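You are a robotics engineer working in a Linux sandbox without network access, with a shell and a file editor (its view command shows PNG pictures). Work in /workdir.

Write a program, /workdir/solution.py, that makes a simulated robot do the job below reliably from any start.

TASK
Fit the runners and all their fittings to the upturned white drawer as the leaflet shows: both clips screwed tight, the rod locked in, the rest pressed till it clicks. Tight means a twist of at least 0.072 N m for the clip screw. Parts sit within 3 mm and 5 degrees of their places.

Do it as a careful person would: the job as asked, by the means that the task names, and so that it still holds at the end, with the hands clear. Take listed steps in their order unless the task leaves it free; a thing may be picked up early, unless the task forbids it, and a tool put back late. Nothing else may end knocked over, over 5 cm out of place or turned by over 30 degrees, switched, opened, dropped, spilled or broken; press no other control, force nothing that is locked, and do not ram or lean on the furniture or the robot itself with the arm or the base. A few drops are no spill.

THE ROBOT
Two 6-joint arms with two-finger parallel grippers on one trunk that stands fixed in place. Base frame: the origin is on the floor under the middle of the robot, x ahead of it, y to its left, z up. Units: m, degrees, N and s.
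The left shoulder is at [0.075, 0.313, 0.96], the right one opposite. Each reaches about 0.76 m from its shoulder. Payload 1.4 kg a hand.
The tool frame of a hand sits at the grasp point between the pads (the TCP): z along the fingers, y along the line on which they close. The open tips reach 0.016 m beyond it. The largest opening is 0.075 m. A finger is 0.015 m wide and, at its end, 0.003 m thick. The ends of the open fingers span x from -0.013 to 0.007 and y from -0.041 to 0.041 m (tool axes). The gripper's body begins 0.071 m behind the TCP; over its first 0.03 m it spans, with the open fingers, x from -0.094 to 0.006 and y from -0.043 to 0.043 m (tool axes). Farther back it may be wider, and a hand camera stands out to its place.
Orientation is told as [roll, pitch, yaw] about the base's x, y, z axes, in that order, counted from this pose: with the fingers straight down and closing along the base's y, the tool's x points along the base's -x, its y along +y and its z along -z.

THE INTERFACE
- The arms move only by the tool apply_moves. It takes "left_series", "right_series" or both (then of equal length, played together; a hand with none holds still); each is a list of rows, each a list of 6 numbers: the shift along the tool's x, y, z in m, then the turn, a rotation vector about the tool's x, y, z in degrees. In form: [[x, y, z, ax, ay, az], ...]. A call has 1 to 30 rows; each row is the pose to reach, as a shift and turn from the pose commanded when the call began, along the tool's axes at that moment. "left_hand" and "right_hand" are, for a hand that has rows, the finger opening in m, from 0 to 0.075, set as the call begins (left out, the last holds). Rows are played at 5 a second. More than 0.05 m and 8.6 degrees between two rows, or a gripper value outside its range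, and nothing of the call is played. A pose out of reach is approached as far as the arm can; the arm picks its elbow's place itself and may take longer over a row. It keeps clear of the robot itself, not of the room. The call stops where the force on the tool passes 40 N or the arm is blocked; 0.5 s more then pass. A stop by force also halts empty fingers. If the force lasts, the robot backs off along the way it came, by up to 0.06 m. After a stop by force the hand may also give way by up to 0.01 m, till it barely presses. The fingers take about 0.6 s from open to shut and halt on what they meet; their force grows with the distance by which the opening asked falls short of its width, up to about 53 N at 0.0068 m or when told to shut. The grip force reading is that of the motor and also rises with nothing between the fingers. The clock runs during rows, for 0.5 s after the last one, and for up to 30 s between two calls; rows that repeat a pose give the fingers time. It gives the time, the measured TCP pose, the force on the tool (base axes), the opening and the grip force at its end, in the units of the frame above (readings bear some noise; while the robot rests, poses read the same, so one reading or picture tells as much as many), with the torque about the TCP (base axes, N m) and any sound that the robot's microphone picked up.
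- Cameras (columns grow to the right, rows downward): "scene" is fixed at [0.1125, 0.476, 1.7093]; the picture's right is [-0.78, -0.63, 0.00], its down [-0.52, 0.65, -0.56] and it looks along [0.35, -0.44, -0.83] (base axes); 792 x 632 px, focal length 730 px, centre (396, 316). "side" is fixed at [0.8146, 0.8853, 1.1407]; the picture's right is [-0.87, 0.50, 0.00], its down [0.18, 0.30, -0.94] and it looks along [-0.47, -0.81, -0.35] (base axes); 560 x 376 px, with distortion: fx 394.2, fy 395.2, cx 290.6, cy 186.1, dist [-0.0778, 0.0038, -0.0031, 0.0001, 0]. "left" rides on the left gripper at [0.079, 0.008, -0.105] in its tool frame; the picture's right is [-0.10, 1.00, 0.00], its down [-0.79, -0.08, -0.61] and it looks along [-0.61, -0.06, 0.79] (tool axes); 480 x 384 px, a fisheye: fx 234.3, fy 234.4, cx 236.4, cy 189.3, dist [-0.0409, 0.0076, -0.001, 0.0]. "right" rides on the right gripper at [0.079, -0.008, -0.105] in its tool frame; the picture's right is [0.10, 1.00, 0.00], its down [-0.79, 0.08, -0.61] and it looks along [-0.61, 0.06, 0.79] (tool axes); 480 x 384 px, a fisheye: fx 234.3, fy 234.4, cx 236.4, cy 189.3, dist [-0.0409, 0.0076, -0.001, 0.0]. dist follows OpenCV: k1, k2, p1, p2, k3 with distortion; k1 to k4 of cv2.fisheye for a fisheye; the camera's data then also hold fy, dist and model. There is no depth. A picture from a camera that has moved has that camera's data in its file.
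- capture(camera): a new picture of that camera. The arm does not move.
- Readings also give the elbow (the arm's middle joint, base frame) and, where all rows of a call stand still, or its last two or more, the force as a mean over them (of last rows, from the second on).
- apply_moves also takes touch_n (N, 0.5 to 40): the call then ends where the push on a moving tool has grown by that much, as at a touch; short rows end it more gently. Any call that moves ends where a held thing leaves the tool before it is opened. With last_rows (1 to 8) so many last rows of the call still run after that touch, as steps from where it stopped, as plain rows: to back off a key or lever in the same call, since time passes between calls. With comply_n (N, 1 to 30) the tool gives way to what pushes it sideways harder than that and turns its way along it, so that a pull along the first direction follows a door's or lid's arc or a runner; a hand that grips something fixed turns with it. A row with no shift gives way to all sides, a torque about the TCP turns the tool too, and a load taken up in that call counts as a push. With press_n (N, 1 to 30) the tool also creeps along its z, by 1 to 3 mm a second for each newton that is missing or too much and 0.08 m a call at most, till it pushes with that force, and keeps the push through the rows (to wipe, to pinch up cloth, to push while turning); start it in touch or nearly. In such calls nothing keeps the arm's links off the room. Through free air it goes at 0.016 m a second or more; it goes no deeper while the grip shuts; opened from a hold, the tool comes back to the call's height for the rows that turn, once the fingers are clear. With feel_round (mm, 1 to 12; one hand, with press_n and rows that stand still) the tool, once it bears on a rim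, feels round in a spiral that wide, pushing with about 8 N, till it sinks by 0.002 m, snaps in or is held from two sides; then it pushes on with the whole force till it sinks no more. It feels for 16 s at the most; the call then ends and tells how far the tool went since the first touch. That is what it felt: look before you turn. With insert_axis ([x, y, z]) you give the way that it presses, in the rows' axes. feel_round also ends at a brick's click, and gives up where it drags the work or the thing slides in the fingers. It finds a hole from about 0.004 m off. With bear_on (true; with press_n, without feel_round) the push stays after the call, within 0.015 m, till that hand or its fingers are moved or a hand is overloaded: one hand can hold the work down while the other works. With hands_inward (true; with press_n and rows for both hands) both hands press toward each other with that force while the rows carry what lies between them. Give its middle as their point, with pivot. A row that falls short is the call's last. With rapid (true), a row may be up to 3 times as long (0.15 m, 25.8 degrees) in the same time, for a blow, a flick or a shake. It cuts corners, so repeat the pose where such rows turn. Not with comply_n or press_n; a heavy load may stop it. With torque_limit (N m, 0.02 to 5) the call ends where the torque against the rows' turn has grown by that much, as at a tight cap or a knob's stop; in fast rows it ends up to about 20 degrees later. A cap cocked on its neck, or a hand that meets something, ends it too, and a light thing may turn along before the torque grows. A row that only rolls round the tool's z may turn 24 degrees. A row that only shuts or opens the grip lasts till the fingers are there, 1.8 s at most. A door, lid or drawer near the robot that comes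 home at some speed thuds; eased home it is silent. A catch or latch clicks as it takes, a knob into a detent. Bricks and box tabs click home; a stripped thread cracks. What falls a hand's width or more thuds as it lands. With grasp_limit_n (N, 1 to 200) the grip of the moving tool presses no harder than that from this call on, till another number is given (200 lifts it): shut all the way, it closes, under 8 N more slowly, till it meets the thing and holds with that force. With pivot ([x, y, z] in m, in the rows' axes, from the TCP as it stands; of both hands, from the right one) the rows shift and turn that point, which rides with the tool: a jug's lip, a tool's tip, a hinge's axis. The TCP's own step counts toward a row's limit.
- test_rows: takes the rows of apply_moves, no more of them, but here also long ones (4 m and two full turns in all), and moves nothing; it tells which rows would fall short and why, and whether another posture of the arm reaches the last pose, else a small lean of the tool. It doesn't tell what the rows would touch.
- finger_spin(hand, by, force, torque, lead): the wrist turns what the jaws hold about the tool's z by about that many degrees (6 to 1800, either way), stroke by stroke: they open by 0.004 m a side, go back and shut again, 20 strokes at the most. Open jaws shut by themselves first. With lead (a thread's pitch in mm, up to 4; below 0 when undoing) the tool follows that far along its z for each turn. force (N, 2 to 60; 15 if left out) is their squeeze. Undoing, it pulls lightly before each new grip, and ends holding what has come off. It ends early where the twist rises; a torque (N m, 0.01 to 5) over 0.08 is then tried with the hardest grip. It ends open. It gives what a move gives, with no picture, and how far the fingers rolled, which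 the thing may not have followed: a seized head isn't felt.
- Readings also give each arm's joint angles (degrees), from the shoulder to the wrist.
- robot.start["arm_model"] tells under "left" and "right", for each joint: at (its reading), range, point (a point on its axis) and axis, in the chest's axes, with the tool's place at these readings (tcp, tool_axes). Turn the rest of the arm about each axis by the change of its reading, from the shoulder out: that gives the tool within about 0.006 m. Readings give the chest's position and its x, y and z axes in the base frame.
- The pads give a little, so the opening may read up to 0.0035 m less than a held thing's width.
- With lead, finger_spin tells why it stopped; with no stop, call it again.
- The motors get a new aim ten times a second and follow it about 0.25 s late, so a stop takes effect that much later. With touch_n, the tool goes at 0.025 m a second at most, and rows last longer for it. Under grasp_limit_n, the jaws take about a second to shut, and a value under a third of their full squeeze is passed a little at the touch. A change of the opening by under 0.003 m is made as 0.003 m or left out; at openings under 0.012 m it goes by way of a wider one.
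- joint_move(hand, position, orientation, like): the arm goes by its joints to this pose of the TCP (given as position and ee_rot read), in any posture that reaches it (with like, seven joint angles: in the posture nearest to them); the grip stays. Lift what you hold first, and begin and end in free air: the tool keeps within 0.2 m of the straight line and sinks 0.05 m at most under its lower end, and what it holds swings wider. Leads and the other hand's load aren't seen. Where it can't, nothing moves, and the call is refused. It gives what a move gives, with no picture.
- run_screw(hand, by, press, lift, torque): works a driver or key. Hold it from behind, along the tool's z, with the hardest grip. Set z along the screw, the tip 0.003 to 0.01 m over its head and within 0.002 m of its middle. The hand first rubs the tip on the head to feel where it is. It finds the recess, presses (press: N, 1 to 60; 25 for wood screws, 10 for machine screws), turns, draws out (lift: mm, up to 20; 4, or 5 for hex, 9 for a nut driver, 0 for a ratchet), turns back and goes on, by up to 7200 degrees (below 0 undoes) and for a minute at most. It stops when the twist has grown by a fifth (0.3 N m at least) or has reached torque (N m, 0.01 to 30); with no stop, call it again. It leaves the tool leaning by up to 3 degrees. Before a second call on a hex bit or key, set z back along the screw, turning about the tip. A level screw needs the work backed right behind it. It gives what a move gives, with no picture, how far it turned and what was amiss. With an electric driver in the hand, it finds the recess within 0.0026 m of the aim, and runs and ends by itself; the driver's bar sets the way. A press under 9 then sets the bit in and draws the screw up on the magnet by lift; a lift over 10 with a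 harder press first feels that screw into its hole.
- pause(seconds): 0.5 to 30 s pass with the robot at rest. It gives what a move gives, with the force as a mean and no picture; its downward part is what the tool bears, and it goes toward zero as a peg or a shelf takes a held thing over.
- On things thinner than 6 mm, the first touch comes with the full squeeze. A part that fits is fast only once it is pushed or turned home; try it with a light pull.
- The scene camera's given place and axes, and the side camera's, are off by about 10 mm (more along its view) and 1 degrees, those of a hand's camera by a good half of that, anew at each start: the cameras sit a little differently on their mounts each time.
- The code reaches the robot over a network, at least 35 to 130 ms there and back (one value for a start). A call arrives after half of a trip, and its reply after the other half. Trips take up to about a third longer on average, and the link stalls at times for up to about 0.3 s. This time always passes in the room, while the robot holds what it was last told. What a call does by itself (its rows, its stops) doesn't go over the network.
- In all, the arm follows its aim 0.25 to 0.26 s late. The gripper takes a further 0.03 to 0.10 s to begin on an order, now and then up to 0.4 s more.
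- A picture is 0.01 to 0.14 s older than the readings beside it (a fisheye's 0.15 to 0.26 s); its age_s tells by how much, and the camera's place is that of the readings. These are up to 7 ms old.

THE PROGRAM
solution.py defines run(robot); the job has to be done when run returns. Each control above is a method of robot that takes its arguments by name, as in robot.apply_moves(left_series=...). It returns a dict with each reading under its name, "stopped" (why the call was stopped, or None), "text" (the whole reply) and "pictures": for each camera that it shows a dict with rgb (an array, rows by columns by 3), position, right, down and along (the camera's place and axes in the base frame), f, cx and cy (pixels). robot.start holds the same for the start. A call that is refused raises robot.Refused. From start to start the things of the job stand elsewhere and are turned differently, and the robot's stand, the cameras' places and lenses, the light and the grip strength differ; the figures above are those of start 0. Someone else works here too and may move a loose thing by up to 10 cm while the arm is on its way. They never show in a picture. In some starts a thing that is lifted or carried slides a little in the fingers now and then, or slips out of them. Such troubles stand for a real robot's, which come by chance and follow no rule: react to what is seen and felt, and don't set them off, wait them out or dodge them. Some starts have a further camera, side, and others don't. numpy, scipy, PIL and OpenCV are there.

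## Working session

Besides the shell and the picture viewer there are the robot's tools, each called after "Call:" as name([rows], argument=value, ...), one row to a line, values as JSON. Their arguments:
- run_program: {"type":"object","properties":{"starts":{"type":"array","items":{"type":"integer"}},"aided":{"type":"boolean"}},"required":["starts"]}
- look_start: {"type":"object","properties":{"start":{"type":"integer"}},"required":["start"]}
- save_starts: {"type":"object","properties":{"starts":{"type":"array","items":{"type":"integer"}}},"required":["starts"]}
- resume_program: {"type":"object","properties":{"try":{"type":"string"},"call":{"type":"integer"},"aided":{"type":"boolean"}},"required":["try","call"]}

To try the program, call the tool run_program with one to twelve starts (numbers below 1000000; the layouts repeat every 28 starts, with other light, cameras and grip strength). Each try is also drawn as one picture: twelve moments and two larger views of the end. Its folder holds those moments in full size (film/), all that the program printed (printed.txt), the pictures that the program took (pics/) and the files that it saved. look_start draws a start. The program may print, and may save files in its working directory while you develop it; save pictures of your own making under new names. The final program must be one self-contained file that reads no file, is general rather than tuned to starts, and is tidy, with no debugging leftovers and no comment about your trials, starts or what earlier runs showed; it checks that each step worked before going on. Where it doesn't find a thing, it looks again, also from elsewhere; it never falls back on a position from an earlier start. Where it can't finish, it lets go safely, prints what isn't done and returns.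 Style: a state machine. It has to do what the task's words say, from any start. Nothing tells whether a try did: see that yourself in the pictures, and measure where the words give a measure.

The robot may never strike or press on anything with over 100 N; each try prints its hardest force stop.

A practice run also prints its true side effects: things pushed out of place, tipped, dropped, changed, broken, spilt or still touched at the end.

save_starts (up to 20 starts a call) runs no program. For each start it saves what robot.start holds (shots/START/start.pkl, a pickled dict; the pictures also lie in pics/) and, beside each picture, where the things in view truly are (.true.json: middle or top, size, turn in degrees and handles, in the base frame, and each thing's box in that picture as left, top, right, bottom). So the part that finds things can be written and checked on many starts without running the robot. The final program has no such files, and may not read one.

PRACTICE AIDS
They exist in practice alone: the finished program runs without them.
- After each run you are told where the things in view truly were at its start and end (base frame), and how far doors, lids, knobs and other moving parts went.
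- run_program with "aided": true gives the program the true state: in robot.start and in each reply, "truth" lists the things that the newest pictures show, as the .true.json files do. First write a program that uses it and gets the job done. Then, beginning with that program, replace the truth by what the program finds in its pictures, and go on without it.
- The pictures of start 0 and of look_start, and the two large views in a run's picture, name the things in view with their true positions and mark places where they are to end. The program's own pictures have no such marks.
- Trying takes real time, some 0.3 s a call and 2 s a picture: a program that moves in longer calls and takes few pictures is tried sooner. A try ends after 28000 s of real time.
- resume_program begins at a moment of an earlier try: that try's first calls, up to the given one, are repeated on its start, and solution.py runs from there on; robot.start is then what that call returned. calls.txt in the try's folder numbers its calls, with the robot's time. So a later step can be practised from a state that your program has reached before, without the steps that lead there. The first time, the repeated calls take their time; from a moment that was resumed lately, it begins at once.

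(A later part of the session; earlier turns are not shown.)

```bash
cd /workdir && ls && ls src tools && wc -l src/*.py
```

```text
__pycache__
build.sh
fake
pics
runs
shots
solution.py
src
start0
tools
v
src:
a_base.py
b_shapes.py
c_vision.py
d_models.py
e_arm.py
f_scene.py
g_space.py
h_grasp.py
i_find.py
j_job.py
x_all.py
x_dev.py
x_drag.py
x_e1.py
x_fric.py
x_fric2.py
x_ins.py
x_mode.py
x_probe.py
x_run.py
x_simple.py
x_survey.py
x_survey2.py
x_survey3.py

tools:
__pycache__
a.py
b.py
ba.py
brief.py
c.py
c2.py
c3.py
c4.py
crops.py
dev.py
e.py
ed.py
fake.py
fit_grip.py
fit_grip2.py
fit_scene.py
gm.py
lg.sh
loose.py
m.py
o1.py
o2.py
pm.py
sv.py
t1.py
t_all.py
t_board.py
t_crop.py
t_far.py
t_far2.py
t_leaf.py
t_mount.py
t_plan.py
t_rake.py
t_sight.py
t_sight2.py
t_spots.py
t_tip.py
v_spots.py
vq.py
   219 src/a_base.py
   143 src/b_shapes.py
   254 src/c_vision.py
   157 src/d_models.py
   275 src/e_arm.py
   182 src/f_scene.py
   207 src/g_space.py
   452 src/h_grasp.py
   235 src/i_find.py
   773 src/j_job.py
     2 src/x_all.py
    29 src/x_dev.py
    22 src/x_drag.py
    15 src/x_e1.py
    42 src/x_fric.py
    19 src/x_fric2.py
    68 src/x_ins.py
     4 src/x_mode.py
    12 src/x_probe.py
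    48 src/x_run.py
    31 src/x_simple.py
    27 src/x_survey.py
    12 src/x_survey2.py
    18 src/x_survey3.py
  3246 total
```

```bash
cd /workdir && sed -n 1,420p src/j_job.py
```

```text
# ---------------------------------------------------------------- the job

STEPS = (('clip',), ('screw',), ('lever', 'wheel'), ('runner',), ('damper', 'buffer'), ('bearing',), ('rod',), ('lock',))
SURVEY = ((-0.15, 0.38), (0.06, 0.44), (0.19, 0.33), (0.195, 0.13), (-0.185, 0.19))
WIDER_SURVEY = ((-0.06, 0.06), (0.06, 0.08), (-0.02, 0.2), (-0.08, 0.52), (0.13, 0.52), (0.24, 0.22), (0.22, 0.0), (-0.17, 0.03))
ENTRIES = {'clip': vec(5, 0, 0) * MM, 'runner': vec(4, -4, 0) * MM}
PUSHES = {'clip': (10,), 'runner': (16, 22, 26, 30, 34), 'rod': (6,), 'screw': ()}
MOST_TRIES, MOST_DABS, MOST_HOOKS, MOST_DRAGS = 20, 14, 8, 10
OTHER = {'left': 'right', 'right': 'left'}
TIGHT, ROLL_SPRING, ROUND_HEAD = 0.072, 7.5, 0.019


class Trouble(Exception):
    """A move didn't go as planned."""


def must(done):
    if not done:
        raise Trouble


def raised(T, height, way=EZ):
    return shifted(T, height * way)


class Holes:
    """Where the holes may truly be, from where they are thought to be; they are less sure along the line of sight."""

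    PLACES = np.array([[x, y, 0] for x in range(-20, 21) for y in range(-20, 21)]) * 0.25 * MM

    def __init__(self, along, spread):
        miss = np.hypot(self.PLACES @ along / 0.001, self.PLACES @ np.cross(EZ, along) / 0.00065) / spread
        self.belief = np.exp(-0.5 * miss ** 2) + 0.12 * np.exp(-0.5 * (miss / 2.2) ** 2)

    def rule_out(self, place):
        self.belief *= 1 - 0.85 * np.exp(-0.5 * ((self.PLACES - place)[:, :2] ** 2).sum(1) / 0.0006 ** 2)

    def likeliest(self):
        return self.PLACES[cv2.GaussianBlur(self.belief.reshape(41, 41), (0, 0), 2.5).argmax()]


class Job:
    """The state machine. Each state is a method that returns the next one, or None when there is no more to do."""

    def __init__(self, robot, scene, board):
        self.robot, self.scene = robot, scene
        self.arms = {hand: Arm(robot, hand, board) for hand in SIGN}
        self.arm = self.arms['left']
        self.order = [p for i, kinds in enumerate(STEPS) for hand in ('left', 'right', 'right', 'left')[2 * (i % 2):][:2]
                      for kind in kinds for p in scene.parts if (p.kind.name, p.hand) == (kind, hand)]
        self.unsurveyed = ['right', 'left']
        self.part = self.grip = self.held = self.target = self.shift = self.after = None
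        self.drags, self.dragged, self.parking = 0, 0.0, False
        self.width, self.seen, self.rounds, self.sure, self.pressed_before = 0.0, 0.0, 0, False, False
        for hand, arm in self.arms.items():
            arm.find_mount(robot.start['pictures'][hand])

    # ------------------------------------------------------------ moving and looking

    def space(self, without=None):
        return Space(self.scene, without)

    def load(self):
        return None if self.held is None else self.part.body(self.held)

    def use(self, hand):
        if self.arm.hand != hand:
            self.go(self.arm.rest, WIDEST)
            self.arm = self.arms[hand]

    def go(self, goal, opening=None, space=None):
        arm, load = self.arm, self.load()
        arm.opening = arm.opening if opening is None else max(opening, arm.opening)
        points = None if load is None else apply(load.T, load.shape.points[::3])
        stops, fault = route(arm, space or self.space(), goal, points)
        note('go', len(stops), fault)
        if not arm.glide(stops, opening):
            arm.shunned.append(goal)
            raise Trouble
        if arm.adrift:
            must(arm.anchor(arm.calibration.true(goal)))

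    def way_up(self, T):
        return approach(T) if self.held is None else EZ

    def hover(self, T, opening=None, lowest=0.012):
        """Goes to a free place above the tool pose T; gives the heights that lead down from there."""
        arm, load, way, space = self.arm, self.load(), self.way_up(T), self.space()
        heights = lowest + np.arange(6) * 0.007
        p = T[:3, 3] + np.outer(heights, way)
        R = np.repeat(T[None, :3, :3], len(p), 0)
        q, room = arm.calibration.joints_many(R, p)
        levels = space.clearance(arm.hand, R, p, q, arm.width if opening is None else opening, TRAVEL + 1)
        if load is not None:
            levels = np.minimum(levels, space.levels(apply(load.T, load.shape.points[::3]) @ R[0].T + p[:, None], 0, TRAVEL + 1))
        height = heights[np.argmax(levels - 0.01 * np.arange(len(p)) + 9 * np.minimum(room - 0.3, 0))]
        self.go(arm.joints_for(raised(T, height, way)), opening, space)
        return np.r_[height, np.linspace(height, 0, 2 + int(height / 0.007))[:-1]]

    def look(self):
        part = self.part if self.part is not None and self.part.state != 'slot' else None
        expected = self.arm.pose()
        view = look(self.arm, self.scene, part, self.load())
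        note_view(self, view, expected)
        return view

    def look_at(self, point, distance, others=()):
        q = viewpoint(self.arm, self.space(), point, distance, [v.T[:3, 3] for v in others])
        if q is None:
            return []
        self.go(q, WIDEST)
        return [self.look()]

    def rise(self, height, opening=None):
        """Draws the hand straight up, shaking it so that it doesn't drag."""
        arm, T, height = self.arm, self.arm.pose(), max(height, 0.028 * self.arm.adrift)
        poses = [raised(T, h, self.way_up(T)) for h in np.r_[0.002, 0.005, np.linspace(0.009, height, 1 + int(height / 0.009))]]
        poses = [P for P, room in zip(poses, arm.calibration.joints_many(*stack(poses))[1]) if room > -1] or poses[:1]
        arm.play(arm.through(poses) + [arm.aim(arm.joints_for(poses[-1]))], opening)
        if arm.adrift:
            must(arm.anchor(poses[-1]))

    def reach(self, T, by=(), close=0.0012, **options):
        """Settles at T again and again until the fingertips are that close to it; gives the distance that is left."""
        arm = self.arm
        must(arm.settle(T, by, **options))
        first = arm.miss(T)
        arm.adapt(T, 0.15 * (norm(first) < 0.005))
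        bias = arm.bias
        try:
            for turn_number in range(7):
                miss, slack = arm.miss(T), close * (1 + 0.1 * turn_number)
                if max(abs(miss[2]), norm(miss[:2])) < slack or turn_number > 2 and miss[2] > 0.006:
                    break
                arm.adapt(T, 0.25)
                must(arm.settle(T) if abs(miss[2]) > slack else arm.trim(T))
        finally:
            arm.bias = bias
        note('reach', turn_number, first * 1e3, arm.miss(T) * 1e3, np.degrees(arm.bias) * 10)
        return norm(arm.miss(T))

    def refit(self, view, T, prior):
        """The score and the pose with which the part in hand or at rest fits a view near the pose T."""
        part, scene = self.part, self.scene
        body = part.body(T)
        fit = Fit([view], [body], scene.landmarks(part) + scene.surroundings(part), body.centre(), prior, None, (5, 3.5, 2.5, 1.5), 300)
        return fit.score * (fit.count > 8), fit.M @ T

    def shows(self, view, T):
        """Whether the part's colour shows where it would at the pose T; None if the view can't tell."""
        body = self.part.body(T)
        drawn, shown = Patch(view, self.scene, self.part, body.centre(), body.shape.radius).cover(body)
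        note('cover', drawn, shown)
        return None if drawn < 40 else bool(shown > 0.4 * drawn)

    def lose(self, place):
        self.part.state, self.part.hint, self.held, self.arm.burden = 'lost', place, None, 0.0
        return self.choose

    # ------------------------------------------------------------ finding the parts

    def survey(self):
        """Looks over one side of the board for parts that have left their slots."""
        hand, self.part = self.unsurveyed.pop(0), None
        parts = [p for p in self.scene.parts if p.hand == hand]
        self.arm = self.arms[hand]
        must(self.arm.glide([solve(hand, pose(DOWN, (0.28, 0.41 * SIGN[hand], 0.97)))]))
        views = [self.look()] + self.tour(SURVEY)
        for part in parts:
            drawn, shown = self.in_slot(part, views)
            part.state = 'lost' if shown < 0.25 * drawn else 'slot'
        note('missing', [p.name for p in self.scene.parts if p.state == 'lost'])
        self.identify(views, parts)
        self.go(self.arm.rest, WIDEST)
        return self.choose

    def in_slot(self, part, views):
        """In how many pixels the part should show if it were in its slot, and in how many it does."""
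        body = part.body(part.slot)
        return sum((Patch(v, self.scene, part, body.centre(), part.shape.radius).cover(body) for v in views), vec(0, 0))

    def tour(self, places):
        points = [vec(x, y * self.arm.side, 0) for x, y in places]
        space = self.space()
        return [v for point in points for v in self.look_at(point + (space.height(point) + 0.008) * EZ, 0.23)]

    def identify(self, views, parts):
        """Takes a closer look at whatever the views show that could be one of these parts, while any is lost."""
        spots = [(spot, k) for k, view in enumerate(views) for spot in spots_in(view, self.scene)]
        backing = [len({j for other, j in spots if other.family == spot.family and norm(other.place - spot.place) < 0.018})
                   for spot, _ in spots]
        spots = list(zip([spot for spot, _ in spots], backing))
        for _ in range(3 + 2 * sum(p.state == 'lost' for p in parts)):
            ranked = [(spot.unlike(p) - 2.0 * min(n, 3), spot) for spot, n in spots for p in parts if p.state == 'lost']
            unlike, spot = min(ranked, key=lambda r: r[0], default=(math.inf, None))
            if unlike > 5:
                return
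            found = self.inspect(spot.place, [p for p in parts if p.state == 'lost' and spot.unlike(p) < 14])
            note('spot', spot.place * 1e3, round(unlike, 1), found and found.name)
            points = spot.place[None] if found is None else apply(found.T, found.shape.points)
            spots = [(s, n) for s, n in spots if s.family != spot.family or np.linalg.norm(points - s.place, axis=1).min() > 0.012]

    def inspect(self, place, parts, views=()):
        """Looks at a place from several sides until it is clear which of the parts lies there, and how; gives that part."""
        views, best = list(views), None
        for count in range(2, 5):
            while len(views) < count:
                more = self.look_at(place, 0.15, views)
                if not more:
                    break
                views += more
            if not views:
                return None
            space = self.space()
            sightings = sorted((Sighting(p, views, self.scene, space, place) for p in parts), key=lambda s: -s.score)
            best = sightings[0]
            lead = min([best.lead] + [best.score - s.score for s in sightings[1:]])
            note('sighting', [(s.part.name, round(s.score, 2)) for s in sightings], round(lead, 2), best.T is not None and told_off(self, best.part, best.T))
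            if best.score < 0.25 or best.score < 0.4 and count > 2 or best.score > 0.6 and lead > 0.05 or len(views) < count:
                break
            place = best.part.body(best.T).centre()
        if best.score < 0.45:
            return None
        best.part.T, best.part.state, best.part.hint = best.T, 'loose', None
        return best.part

    def find(self):
        """Looks for a lost part: where it was last, then all over its side, then on the other side.
        One that was let go in its seat and lies nowhere near is first felt for there."""
        part, hint = self.part, self.part.hint
        part.tries, part.hint = part.tries + 1, None
        if hint is not None:
            self.use('left' if hint[1] + 0.1 * self.arm.side > 0 else 'right')
            views = []
            for distance in (0.2, 0.25):
                if part.state == 'lost':
                    views += self.look_at(hint, distance, views)
                    self.search(views, [part])
            if part.state == 'lost':
                self.inspect(hint, [part])
        if part.state == 'lost' and part.presumed is not None:
            part.T, part.state, part.presumed = part.presumed, 'set', None
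        for hand, places in ((part.hand, SURVEY), (part.hand, WIDER_SURVEY), (OTHER[part.hand], SURVEY + WIDER_SURVEY)):
            if part.state == 'lost':
                self.use(hand)
                self.search(self.tour(places), [p for p in self.scene.parts if p.hand == part.hand])
        part.tries += 3 * (part.state == 'lost')
        return self.choose

    def search(self, views, parts):
        for part in parts:
            if part.state == 'lost' and not part.touched:
                drawn, shown = self.in_slot(part, views)
                if drawn > 50 and shown > 0.55 * drawn:
                    part.T, part.state = part.slot, 'slot'
        self.identify(views, parts)

    # ------------------------------------------------------------ taking and carrying

    def choose(self):
        """Picks what to do next. A part that has just been lost is looked for first."""
        part, self.parking = next((p for p in self.order if p.state != 'home'), None), False
        if self.unsurveyed:
            return self.survey
        if part is None or part.tries > MOST_TRIES:
            return self.restore
        self.part = next((p for p in self.order if p.state == 'lost' and p.hint is not None), part)
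        note_part(self)
        if self.part.state == 'lost':
            return self.find
        return self.tighten if part.state == 'set' and part.kind.name == 'screw' else self.take

    def best_take(self, part):
        """The best way to take the part, with the hand on its side or, if that does badly, with the other."""
        space = self.space(part)
        plan = Plan(self.arms[part.hand], part, space)
        take = plan.take(part.failed)
        if part.state == 'loose' and (take is None or take.strain > 3.5):
            take = cheapest([take, Plan(self.arms[OTHER[part.hand]], part, space, plan).take(part.failed)])
        return take

    def take(self):
        part = self.part
        self.grip = self.best_take(part)
        note_take(self, self.grip)
        awkward = part.state == 'loose' and (self.grip is None or self.grip.strain + len(part.failed) > 4.2)
        remedy = self.remedy() if awkward else None
        part.tries += remedy is None
        return remedy or (self.grasp if self.grip else self.lose(part.body().centre()))

    def confirm(self, view):
        """The part's pose from a close view, or None if it isn't where it was; a pose that was found twice is trusted."""
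        part = self.part
        if part.state == 'loose':
            prior = stiffness((0.0015, 0.0015, 0.0012), (1.5, 1.5, 4))
        else:
            prior = stiffness((0.01, 0.0004, 0.0004), 0.3) if part.kind.name == 'rod' else stiffness(0.0004, 0.7)
        score, T = self.refit(view, part.T, prior)
        shown = self.shows(view, T)
        note('hover', round(score, 2), shown, off(T, part.T), told_off(self, part, T))
        if score > 0.25 and shown is not False and part.apart(T, part.T) < 0.006:
            return T
        if part.state != 'loose' and shown is not False or part.doubted is not None and part.apart(part.doubted, part.T) < 0.004:
            return part.T
        part.doubted = part.T
        return None

    def grasp(self):
        part, take = self.part, self.grip
        self.use(take.plan.arm.hand)
        arm, top = self.arm, apply(part.T, part.hull)[:, 2].max() - apply(take.tool, TIP * EZ)[2]
        heights = self.hover(take.tool, take.opening, min(max(top, 0.006), 0.022) + 0.007)
        T = self.confirm(self.look())
        if T is None:
            return self.lose(part.body().centre())
        M, part.T, part.doubted = T @ inv(part.T), T, None
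        tool = M @ take.tool
        reached = self.reach(tool, [raised(tool, h, approach(tool)) for h in heights]) < 0.003
        if reached:
            must(arm.hold(4, 0.0, grasp_limit_n=200))
            note('shut', arm.width, take.width, arm.squeeze)
        if not reached or arm.width < 0.003:
            part.failed.append(take.tool)
            must(arm.hold(3, take.opening))
            self.rise(heights[0])
            return self.choose if part.state != 'loose' and not reached else self.lose(part.body().centre())
        fitting = -0.0042 < arm.width - take.width < 0.001
        fixed, self.pressed_before = part.state != 'loose' and fitting, part.state == 'set'
        part.state, part.touched, part.presumed = 'held', True, None
        self.held, self.width = take.held, max(arm.width + MM, take.width * fitting)
        view = self.look()
        self.held, self.seen = self.squared(inv(view.tool) @ M @ take.lying, take.held), 0.0 if fixed else 1.0
        self.sure = (self.see_held(view, 1.0 + take.rough, True) or fixed) and not take.rough
        part.failed += [] if self.sure or take.rough else [take.tool]
        arm.burden, arm.burden_at, arm.heard, self.rounds = part.kind.weight, apply(self.held, part.balance), [], 0
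        if self.pressed_before:
            self.target = part.nearest(part.seat, view.tool @ self.held)
            return self.press
        self.rise(0.024 if part.kind.name in ('screw', 'rod') else 0.016)
        return self.carry

    @staticmethod
    def squared(held, planned):
        """The part's pose in the hand once the pads have turned and pushed it to lie flat between them."""
        axis, middle = planned[1, :3], apply(inv(planned), GRIP_POINT)
        swing = np.cross(held[:3, :3] @ axis, EY)
        held = nudge(np.r_[0, 0, 0, unit(swing) * math.asin(min(norm(swing), 1))], apply(held, middle)) @ held
        return shifted(held, -apply(held, middle)[1] * EY)

    def see_held(self, view, doubt=1.0, resting=False):
        """Corrects the part's pose in the hand from a view; tells whether the view showed it convincingly."""
        part, tool = self.part, view.tool
        fixed, R, pivot = self.scene.landmarks(part) + self.scene.surroundings(part), tool[:3, :3], apply(tool, GRIP_POINT)
        body = part.body(tool @ self.held)
        prior = stiffness(vec(0.7 * doubt, 0.25, 0.7 * doubt) * MM, (0.6, 1.5 * doubt, 0.6), R)
        ray = unit(pivot - view.T[:3, 3])
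        prior[:3, :3] += np.outer(EZ, EZ) / (0.35 * doubt * MM) ** 2 if resting else np.outer(ray, ray) / (0.12 * MM) ** 2
        best = Fit([view], [body], fixed, pivot, prior, None, (4, 2.5, 1.5), 300)
        first = best.score
        if best.score < min(0.75 * self.seen, 0.5):
            prior = stiffness((0.003, 0.0003, 0.003), (0.8, 20, 0.8), R)
            for swing in (0, -15, 15, -35, 35):
                turned_by = nudge(np.r_[0, 0, 0, R[:, 1] * math.radians(swing)], pivot)
                for start in best_swings(view, [body.moved(turned_by)], fixed, 12, keep=1 + (swing == 0)):
                    shift = (apply(start, pivot) - pivot) @ R * vec(1, 0, 1) @ R.T
                    fit = Fit([view], [body], fixed, pivot, prior, shifted(turned_by, shift), (5, 3.5, 2.5, 1.5), 300)
                    if fit.score > max(best.score, first + 0.12, 0.42) and fit.count > 15:
                        best = fit
        note('held', round(first, 2), round(best.score, 2), best.count, off(inv(tool) @ best.M @ body.T, self.held), told_off(self, part, best.M @ body.T))
        if best.score > 0.25 and best.count > 8:
            self.held = inv(tool) @ best.M @ body.T
        self.seen = max(best.score, 0.35)
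        return best.score > 0.33 and best.count > 8

    def holding(self):
        must(self.arm.width > 0.003)

    def carry(self):
        self.holding()
        home = self.sure and not self.parking and self.part.tries <= MOST_TRIES
        self.target, home = self.grip.plan.leave(self.held, self.width, home)
        note_leave(self, (self.target, home))
        return self.insert if home else self.lay

    def lay(self):
        """Lays the held part down, to take it anew."""
        part, arm, space = self.part, self.arm, self.space()
        tool = self.target @ inv(self.held)
        heights = self.hover(tool)
        self.holding()
        self.see_held(self.look())
        corners = apply(tool @ self.held, part.hull)
        tips = skin_at(tool[None, :3, :3], tool[None, :3, 3], self.width + 0.007)[0]
        points = np.vstack([corners, tips])
        clear = points[:, 2] - space.height(points)
        tool = raised(tool, -clear.min())
        must(arm.land(tool, points[clear.argmin()], 0.5, [raised(tool, h) for h in heights]))
        self.release()
        place = part.body().centre()
        note('laid', place * 1e3, told(self, part, place))
        return self.choose if self.inspect(place, [part]) else self.lose(place)

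    def release(self):
        part, arm, T, space = self.part, self.arm, self.arm.pose(), self.space()
        gaps = np.minimum(self.width + 2 * vec(6, 3.5, 1.7) * MM, WIDEST)
        levels = space.clearance(arm.hand, *stack([raised(T, MM)] * 3), np.tile(arm.q, (3, 1)), gaps, 2)
        part.T, part.state, self.held, arm.burden = T @ self.held, 'loose', None, 0.0
        must(arm.hold(2, gaps[np.argmax(levels + vec(0, 0.1, 0.2) * (levels == 0))]))
        self.rise(0.028)

    # ------------------------------------------------------------ bringing a part into reach

    def remedy(self):
        """The state that makes a part before or behind the board easier to take, or None."""
        corners = apply(self.part.T, self.part.hull)
        x, y, _ = self.part.body().centre()
        hand, space_behind = 'left' if y > 0 else 'right', corners[:, 0].min() - 0.175
        displaced, beside = self.scene.displaced(hand), np.abs(corners[:, 1]).min() > 0.435
```

```bash
cd /workdir && sed -n 420,780p src/j_job.py
```

```text
        displaced, beside = self.scene.displaced(hand), np.abs(corners[:, 1]).min() > 0.435
        if corners[:, 2].min() > 0.012 or abs(x) < 0.172:
            return None
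        if not beside and self.drags < MOST_DRAGS:
            if x < 0 and displaced < 0.038 or 0 < x and space_behind < 0.045 and displaced > -0.11:
                self.shift = hand, min(0.03, 0.048 - displaced) if x < 0 else max(-0.055, -0.13 - displaced)
                return self.clear
        return self.draw if x > 0 and (beside or space_behind > 0.022) and self.part.hooked < MOST_HOOKS else None

    def clear(self):
        """Before the board is drawn nearer, finds every part and lays aside those that it could push off the table."""
        hand, distance = self.shift
        for self.part in [p for p in self.order if distance < 0 and p.state in ('lost', 'loose') and p.tries <= MOST_TRIES]:
            if self.part.state == 'lost':
                note_part(self)
                return self.find
            corners = apply(self.part.T, self.part.hull)
            pushed = apply(inv(self.scene.table.T) @ slide(hand, distance), self.part.body().centre())
            if corners[:, 2].min() < 0.012 and np.abs(corners[:, 1]).min() < 0.45 and pushed[0] < -0.15:
                note_part(self)
                self.parking = True
                return self.take
        return self.drag

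    def drag(self):
        """Slides one end of the board along the table; the hand bears some of its weight meanwhile."""
        hand, distance = self.shift
        self.use(hand)
        arm, way = self.arm, np.sign(distance) * self.scene.table.T[:3, 0]
        self.part, self.grip, self.drags = None, None, self.drags + 1
        tool, width = handle(arm, self.space(), distance)
        must(tool is not None)
        note('drag', hand, distance, att(tool), tool[:3, 3] * 1e3)
        heights = self.hover(tool, width + 0.012, 0.02)
        self.look()
        self.reach(tool, [raised(tool, h) for h in heights], 0.0018)
        must(arm.hold(4, 0.0, grasp_limit_n=200) and abs(arm.width - width) < 0.005)
        start, pull, self.dragged, self.after = arm.pose(), 5.0, 0.0, self.relocate

        def pulling(force):
            T = slide(hand, self.dragged) @ start
            return arm.pushing(T, force, apply(T, GRIP_POINT))

        for _ in range(45):
            must(arm.play([pulling(DRAG_LIFT * EZ + pull * way)] * 2))
            gain = (apply(arm.pose(), GRIP_POINT) - apply(start, GRIP_POINT))[0] - self.dragged
            self.dragged, pull = self.dragged + gain, pull + (gain * way[0] < 0.003)
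            note('pull', pull, self.dragged * 1e3, arm.force, arm.width)
            if self.dragged / distance > 1 - 0.002 / abs(distance) or pull > 20 or arm.width < width - 0.006:
                break
        must(arm.play([pulling(share * (DRAG_LIFT * EZ + 0.6 * pull * way)) for share in (0.8, 0.5, 0.2, 0, 0)]))
        must(arm.hold(3, width + 0.012))
        self.rise(0.035)
        return self.relocate

    def relocate(self):
        """Finds where the board has got to. What lay loose on it or by it may have moved, and is looked for anew."""
        arm, M, self.after = self.arm, slide(self.arm.hand, self.dragged), None
        for part in self.scene.parts:
            if part.state == 'loose':
                part.state, part.hint, part.failed = 'lost', part.body().centre(), []
        self.scene.follow(M)
        for each in self.arms.values():
            each.calibration.follow(M, 0.01)
        guessed = arm.calibration.base
        self.tour(((0.0, 0.33), (0.0, 0.17), (0.08, 0.25)))
        M = guessed @ inv(arm.calibration.base)
        M = pose(turn(EZ, math.degrees(math.atan2(M[1, 0], M[0, 0]))), M[:3, 3] * vec(1, 1, 0))
        self.scene.follow(M)
        self.arms[OTHER[arm.hand]].calibration.follow(M, 0.0)
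        for hint in [p.hint for p in self.scene.parts if p.hint is not None]:
            hint[0] = max(hint[0], 0.187) if hint[0] > 0.12 and abs(hint[1]) < 0.43 and hint[2] < BOARD_TOP * MM else hint[0]
        note_board(self, M)
        return self.choose

    def draw(self):
        """Draws a part nearer along the table, with the shut fingertips."""
        part, middle = self.part, self.part.body().centre()
        self.use('left' if middle[1] > 0 else 'right')
        corners, part.hooked = apply(part.T, part.hull), part.hooked + 1
        length = 0.06 if np.abs(corners[:, 1]).min() > 0.435 else np.clip(corners[:, 0].min() - 0.193, 0.02, 0.06)
        poses = hook(self.arm, part, self.space(part), self.space(), length)
        note('hook', length, len(poses), poses and att(poses[0]), poses and (apply(poses[0], TIP * EZ) - middle) * 1e3)
        if not poses:
            part.hooked += 2
            return self.lose(middle)
        arm, start = self.arm, poses[0]
        heights = self.hover(start, 0.0, 0.02)
        self.look()
        self.reach(raised(start, heights[0], approach(start)), close=0.002)
        self.lose(middle + 0.7 * (poses[-1] - start)[:3, 3])
        part.failed = []
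        must(arm.play(arm.through([raised(start, h, approach(start)) for h in heights] + poses[:1] + poses + poses[-2:-4:-1])))
        note('hooked', arm.miss(poses[-3]) * 1e3, told(self, part, part.hint))
        self.rise(0.035)
        return self.choose

    def restore(self):
        """Slides the board back to where it stood."""
        hand = max(SIGN, key=lambda hand: abs(self.scene.displaced(hand)))
        self.shift = hand, float(np.clip(-self.scene.displaced(hand), -0.07, 0.07))
        return self.clear if abs(self.shift[1]) > 0.018 and self.drags < MOST_DRAGS + 8 else None

    # ------------------------------------------------------------ fitting

    def at(self, height, aside=0.0):
        """The tool's pose for the held part this high over its seat."""
        return shifted(self.target, height * EZ + aside) @ inv(self.held)

    def offset(self):
        """Where the held part's pegs are, from where they are to be."""
        return apply(self.arm.pose() @ self.held, self.part.pegs) - apply(self.target, self.part.pegs)

    def push(self, steps, aside=0.0, rest=1):
        """Pushes the held part straight down, shaking; each step is a height and a force."""
        arm, point = self.arm, apply(self.target, self.part.pegs) + aside
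        path = [arm.pushing(self.at(height, aside), -force * EZ, point) for height, force in steps]
        return arm.play(arm.shaken(path, 1.15 * (-1.0) ** np.arange(len(path))) + path[-1:] * rest)

    def insert(self):
        """Dabs the pegs where their holes most likely are, until they sink in."""
        part, arm, depth = self.part, self.arm, self.part.kind.depth
        entry = ENTRIES.get(part.kind.name, 0 * EZ) * vec(1, part.side, 1)
        heights = self.hover(self.at(depth + 0.003, entry), lowest=0.006)
        self.holding()
        view = self.look()
        if not self.see_held(view) and self.rounds:
            self.sure = False
            return self.carry
        if len(heights) > 4:
            must(arm.settle(self.at(depth + 0.008, entry), [self.at(depth + 0.003 + h, entry) for h in heights[:-1]]))
            view, heights = self.look(), heights[-1:]
            self.see_held(view)
        holes = Holes(unit((apply(self.target, part.pegs) - view.T[:3, 3]) * vec(1, 1, 0) + 1e-6), 1 + 0.6 * self.rounds)
        drift, point = np.zeros(3), apply(self.target, part.pegs)
        for dab in range(MOST_DABS):
            aside = holes.likeliest() - drift
            swing = nudge(np.r_[0, 0, 0, 0, 0, (0, 1, 0, -1)[dab % 4] * (dab > 5) * 0.0007 / part.shape.radius], point)
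            way = [self.at(depth + 0.003 + h, aside + entry * min(h / 0.005, 1)) for h in heights]
            must(arm.land(swing @ self.at(depth, aside), point + aside, 2.5, way))
            if self.offset()[2] < depth - 0.0011 and norm(self.offset()[:2]) < 0.004:
                must(self.push([(self.offset()[2] - h * MM, f) for h, f in ((0.5, 3), (1, 4), (1.5, 4))], self.offset() * vec(1, 1, 0)))
            self.holding()
            offset = self.offset()
            note('dab', aside * 1e3, off(arm.pose() @ self.held, self.target), told(self, part, self.target[:3, 3]))
            if offset[2] < depth - 0.0026 and norm(offset[:2]) < 0.004:
                return self.press
            touching = abs(offset[2] - depth) < 0.0026
            if touching:
                heights, drift = (), drift + 0.35 * (np.clip(offset - aside, -0.002, 0.002) * vec(1, 1, 0) - drift)
                holes.rule_out(offset)
            else:
                heights = (0.009, 0.009, 0.006, 0.003)
                self.rise(0.012)
            if dab % 4 == 1 or not touching:
                self.see_landed(touching)
        return self.withdraw

    def withdraw(self):
        """Lifts the held part off its seat for a new attempt; after two, the part is laid down and taken anew."""
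        self.rise(0.02)
        self.rounds += 1
        self.sure, self.pressed_before = self.rounds < 2, False
        return self.carry

    def see_landed(self, touching):
        """Looks at the held part; the height at which it touches tells how far it is from the camera."""
        view = self.look()
        self.see_held(view)
        if touching:
            ray = unit(apply(view.tool, GRIP_POINT) - view.T[:3, 3])
            slide = np.clip(self.part.kind.depth - self.offset()[2], -0.002, 0.002) * ray * ray[2] / (ray[2] ** 2 + 0.15)
            self.held = inv(view.tool) @ shifted(view.tool @ self.held, 0.6 * slide)

    def press(self):
        """Pushes the part home in the grip until it clicks; it is let go only if it sits in its holes."""
        part, arm, name, force = self.part, self.arm, self.part.kind.name, 3.0
        if name in ('screw', 'rod'):
            must(self.push([(h, 2) for h in np.linspace(self.offset()[2], part.kind.stands, 6)] + [(part.kind.stands, 3)] * 2))
        for goal in PUSHES.get(name, (17, 22, 27, 31)):
            if self.clicked():
                break
            height = np.clip(self.offset()[2], 0, part.kind.depth)
            done = self.push(zip(np.linspace(height, 0.5 * MM, 5), np.linspace(force, goal, 5)), rest=2)
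            force = goal if done else 0.0
            note('push', goal, off(arm.pose() @ self.held, self.target), arm.force, arm.heard, told(self, part, self.target[:3, 3]))
            if not done:
                break
        if force > 3:
            self.push([(max(self.offset()[2], 0), f) for f in np.linspace(force, 4 if name == 'runner' else 1.5, 5)[1:]])
        self.holding()
        if not self.clicked():
            self.see_held(self.look())
            if norm(self.offset() - part.kind.stands * EZ) > 0.0045 or self.pressed_before and not self.is_fast():
                return self.withdraw
        return self.let_go

    def let_go(self):
        self.after = self.check
        self.release()
        return self.check

    def is_fast(self):
        """Tries the held part with a light pull; one that stays counts as having clicked."""
        height = self.offset()[2]
        self.push([(height + 0.002, -force) for force in (1, 3, 4.5, 4.5)])
        fast = self.offset()[2] < height + 0.0035
        note('pull', fast, self.offset() * 1e3, self.arm.heard)
        if fast:
            self.push([(height, 0)] * 2)
            self.arm.heard.append('click')
        return fast

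    def clicked(self):
        sounds = [s for s in self.arm.heard if s in ('snap', 'click', 'pop')]
        return bool(sounds) and sounds[-1] != 'pop'

    def check(self):
        """Looks whether the part that was let go sits in its place."""
        part, name, self.after = self.part, self.part.kind.name, None
        expected = raised(self.target, part.kind.stands)
        view = self.look()
        score, T = self.refit(view, expected, stiffness((0.0007, 0.0007, 0.0015), 1.5))
        note('check', round(score, 2), off(T, expected), self.arm.heard, told(self, part, self.target[:3, 3]))
        if self.clicked():
            part.T, part.state = self.target, 'home'
        elif score < (0.12 if name == 'screw' else 0.25) or part.apart(T, expected) > 0.0035:
            part.presumed = expected
            return self.lose(part.body(expected).centre())
        elif name in ('clip', 'rod'):
            part.T, part.state = self.target, 'home'
        else:
            part.T, part.state = raised(expected, MM * (name != 'screw')), 'set'
        return self.choose

    def strokes(self, space):
        """Tool poses at the screw's head, from the start to the end of the longest turn that the hand can make."""
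        arm, best = self.arm, []
        for lean in (12, 6, 18, 0):
            R = np.array([turn(EZ, yaw) @ turn(EY, -lean) @ DOWN for yaw in range(220, -221, -10)])
            p = self.part.seat[:3, 3] + 0.0012 * EZ + math.sin(math.radians(lean)) * 0.003 * EZ - R @ vec(0.002 + lean / 12e3, 0, TIP)
            q, room = arm.calibration.joints_many(R, p)
            free = (room > 3) & (space.clearance(arm.hand, R, p + 0.001 * EZ, q, 0.016, 2) > 1)
            runs = [run[free[run]] for run in np.split(np.arange(len(R)), np.flatnonzero(~free))]
            run = max(runs, key=len)
            run = run[max(len(run) - 21, 0) // 2:][:21]
            if len(run) > len(best) + 2:
                best = [pose(R[i], p[i]) for i in run]
        return best

    def tighten(self):
        """Turns the screw in by its head, stroke by stroke, until it resists with well over the twist asked."""
        self.use(self.part.hand)
        part, arm = self.part, self.arm
        part.tries += 1
        poses = self.strokes(self.space(part))
        note('strokes', len(poses), poses and between(poses[0][:3, 2], -EZ))
        must(len(poses) > 3)
        way = [raised(poses[0], h) for h in self.hover(poses[0], ROUND_HEAD, 0.014)]
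        self.look()
        back, squeeze, turned_by, misses = [], 42, 0, 0
        for stroke in range(480 // len(poses)):
            self.reach(poses[0], way, 0.0022, opening=ROUND_HEAD, first=back, rapid=True)
            must(arm.hold(3, 0.0, grasp_limit_n=squeeze))
            gripped, free = 0.006 < arm.width < 0.0105, True
            if gripped:
                path = arm.led([arm.joints_for(T) for T in poses[::-2][::-1]])
                free = arm.play(path + path[-1:], rapid=True, torque_limit=0.1)
                turned_by += 10 * len(poses) - 15
            note('stroke', turned_by, free, arm.width, arm.squeeze, arm.miss(poses[-1]) * 1e3, told(self, part, part.seat[:3, 3]))
            misses = 0 if gripped else misses + 1
            if not gripped or not free or turned_by > 2500:
                must(arm.hold(2, ROUND_HEAD))
                self.rise(0.012)
                if misses > 2:
                    return self.lose(part.seat[:3, 3])
                if gripped and self.twist(poses[len(poses) // 2], squeeze) > 1.25 * TIGHT:
                    part.T, part.state = part.seat, 'home'
                    return self.choose
                squeeze = 200 if turned_by > 2300 else squeeze
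                back, way = [], [raised(poses[0], h) for h in self.hover(poses[0], ROUND_HEAD, 0.012)]
                self.look()
            else:
                lift = 0.011 - 0.005 * min(turned_by / 2200, 1)
                back = [solve(arm.hand, arm.command)] * 2 + arm.led([arm.joints_for(raised(T, lift)) for T in poses[-1:] + poses[::-2]])
                way = [raised(poses[0], 0.005)]
        return self.choose

    def twist(self, T, squeeze):
        """The twist with which the screw resists, told by how much farther the wrist trails when the fingers grip it."""
        arm, head = self.arm, self.part.seat[:3, 3]

        def trail(start, degrees):
            poses = [nudge(np.r_[0, 0, 0, 0, 0, -math.radians(degrees + a)], head) @ start for a in (2, 4, 6, 6)]
            must(arm.play([arm.aim(arm.joints_for(P)) for P in poses]))
            return solve(arm.hand, arm.command)[5] - arm.q[5]

        self.go(arm.joints_for(raised(T, 0.012)))
        empty = [trail(raised(T, 0.012), a) for a in (0, 6)]
        self.reach(T, [raised(T, h) for h in (0.012, 0.009, 0.005)])
        must(arm.hold(3, 0.0, grasp_limit_n=squeeze))
        loaded = [trail(T, a) for a in (0, 6, 12)]
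        note('twist', np.degrees(empty) * 10, np.degrees(loaded) * 10, arm.reply[arm.hand + '_moment'][2], told(self, self.part, head))
        must(arm.hold(2, ROUND_HEAD))
        self.rise(0.02)
        return ROLL_SPRING * (np.mean(loaded) - np.mean(empty))

    # ------------------------------------------------------------ ending

    def recover(self):
        """Gets clear after a move was stopped, and goes on with the part if it is still in the hand."""
        part, arm = self.part, self.arm
        place = apply(arm.pose(), GRIP_POINT)
        arm.hold(3)
        if part is not None:
            part.tries += 1
        if self.held is not None and arm.width > 0.003:
            if self.clicked():
                return self.let_go
            self.rise(0.025)
            return self.carry
        if self.held is not None:
            self.lose(place * vec(1, 1, 0) + (self.space().height(place) + 0.006) * EZ)
        elif self.grip is not None and part is self.grip.plan.part:
            part.failed.append(self.grip.tool)
        if arm.width > 0.003:
            arm.hold(2, min(arm.width + 0.008, WIDEST))
        self.rise(0.03)
        return self.after or self.choose

    def finish(self):
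        """Lays down what the hand still holds and takes the hand away."""
        if self.held is not None:
            self.sure = False
            self.carry()()
        self.go(self.arm.rest, WIDEST)


def run(robot):
    scene = Scene()
    board = find_board(robot.start['pictures'], scene)
    if board is None:
        print('Nothing is done: the board with the drawer was not found.')
        return
    job = Job(robot, scene, board)
    state, troubles = job.choose, 0
    while state is not None and troubles < 40:
        try:
            state = state()
        except (Trouble, robot.Refused):
            state, troubles = job.recover, troubles + 1
    job.finish()
    left = [part.name for part in job.order if part.state != 'home']
    print('Not fitted: ' + ', '.join(left) if left else 'All parts are fitted.')
```

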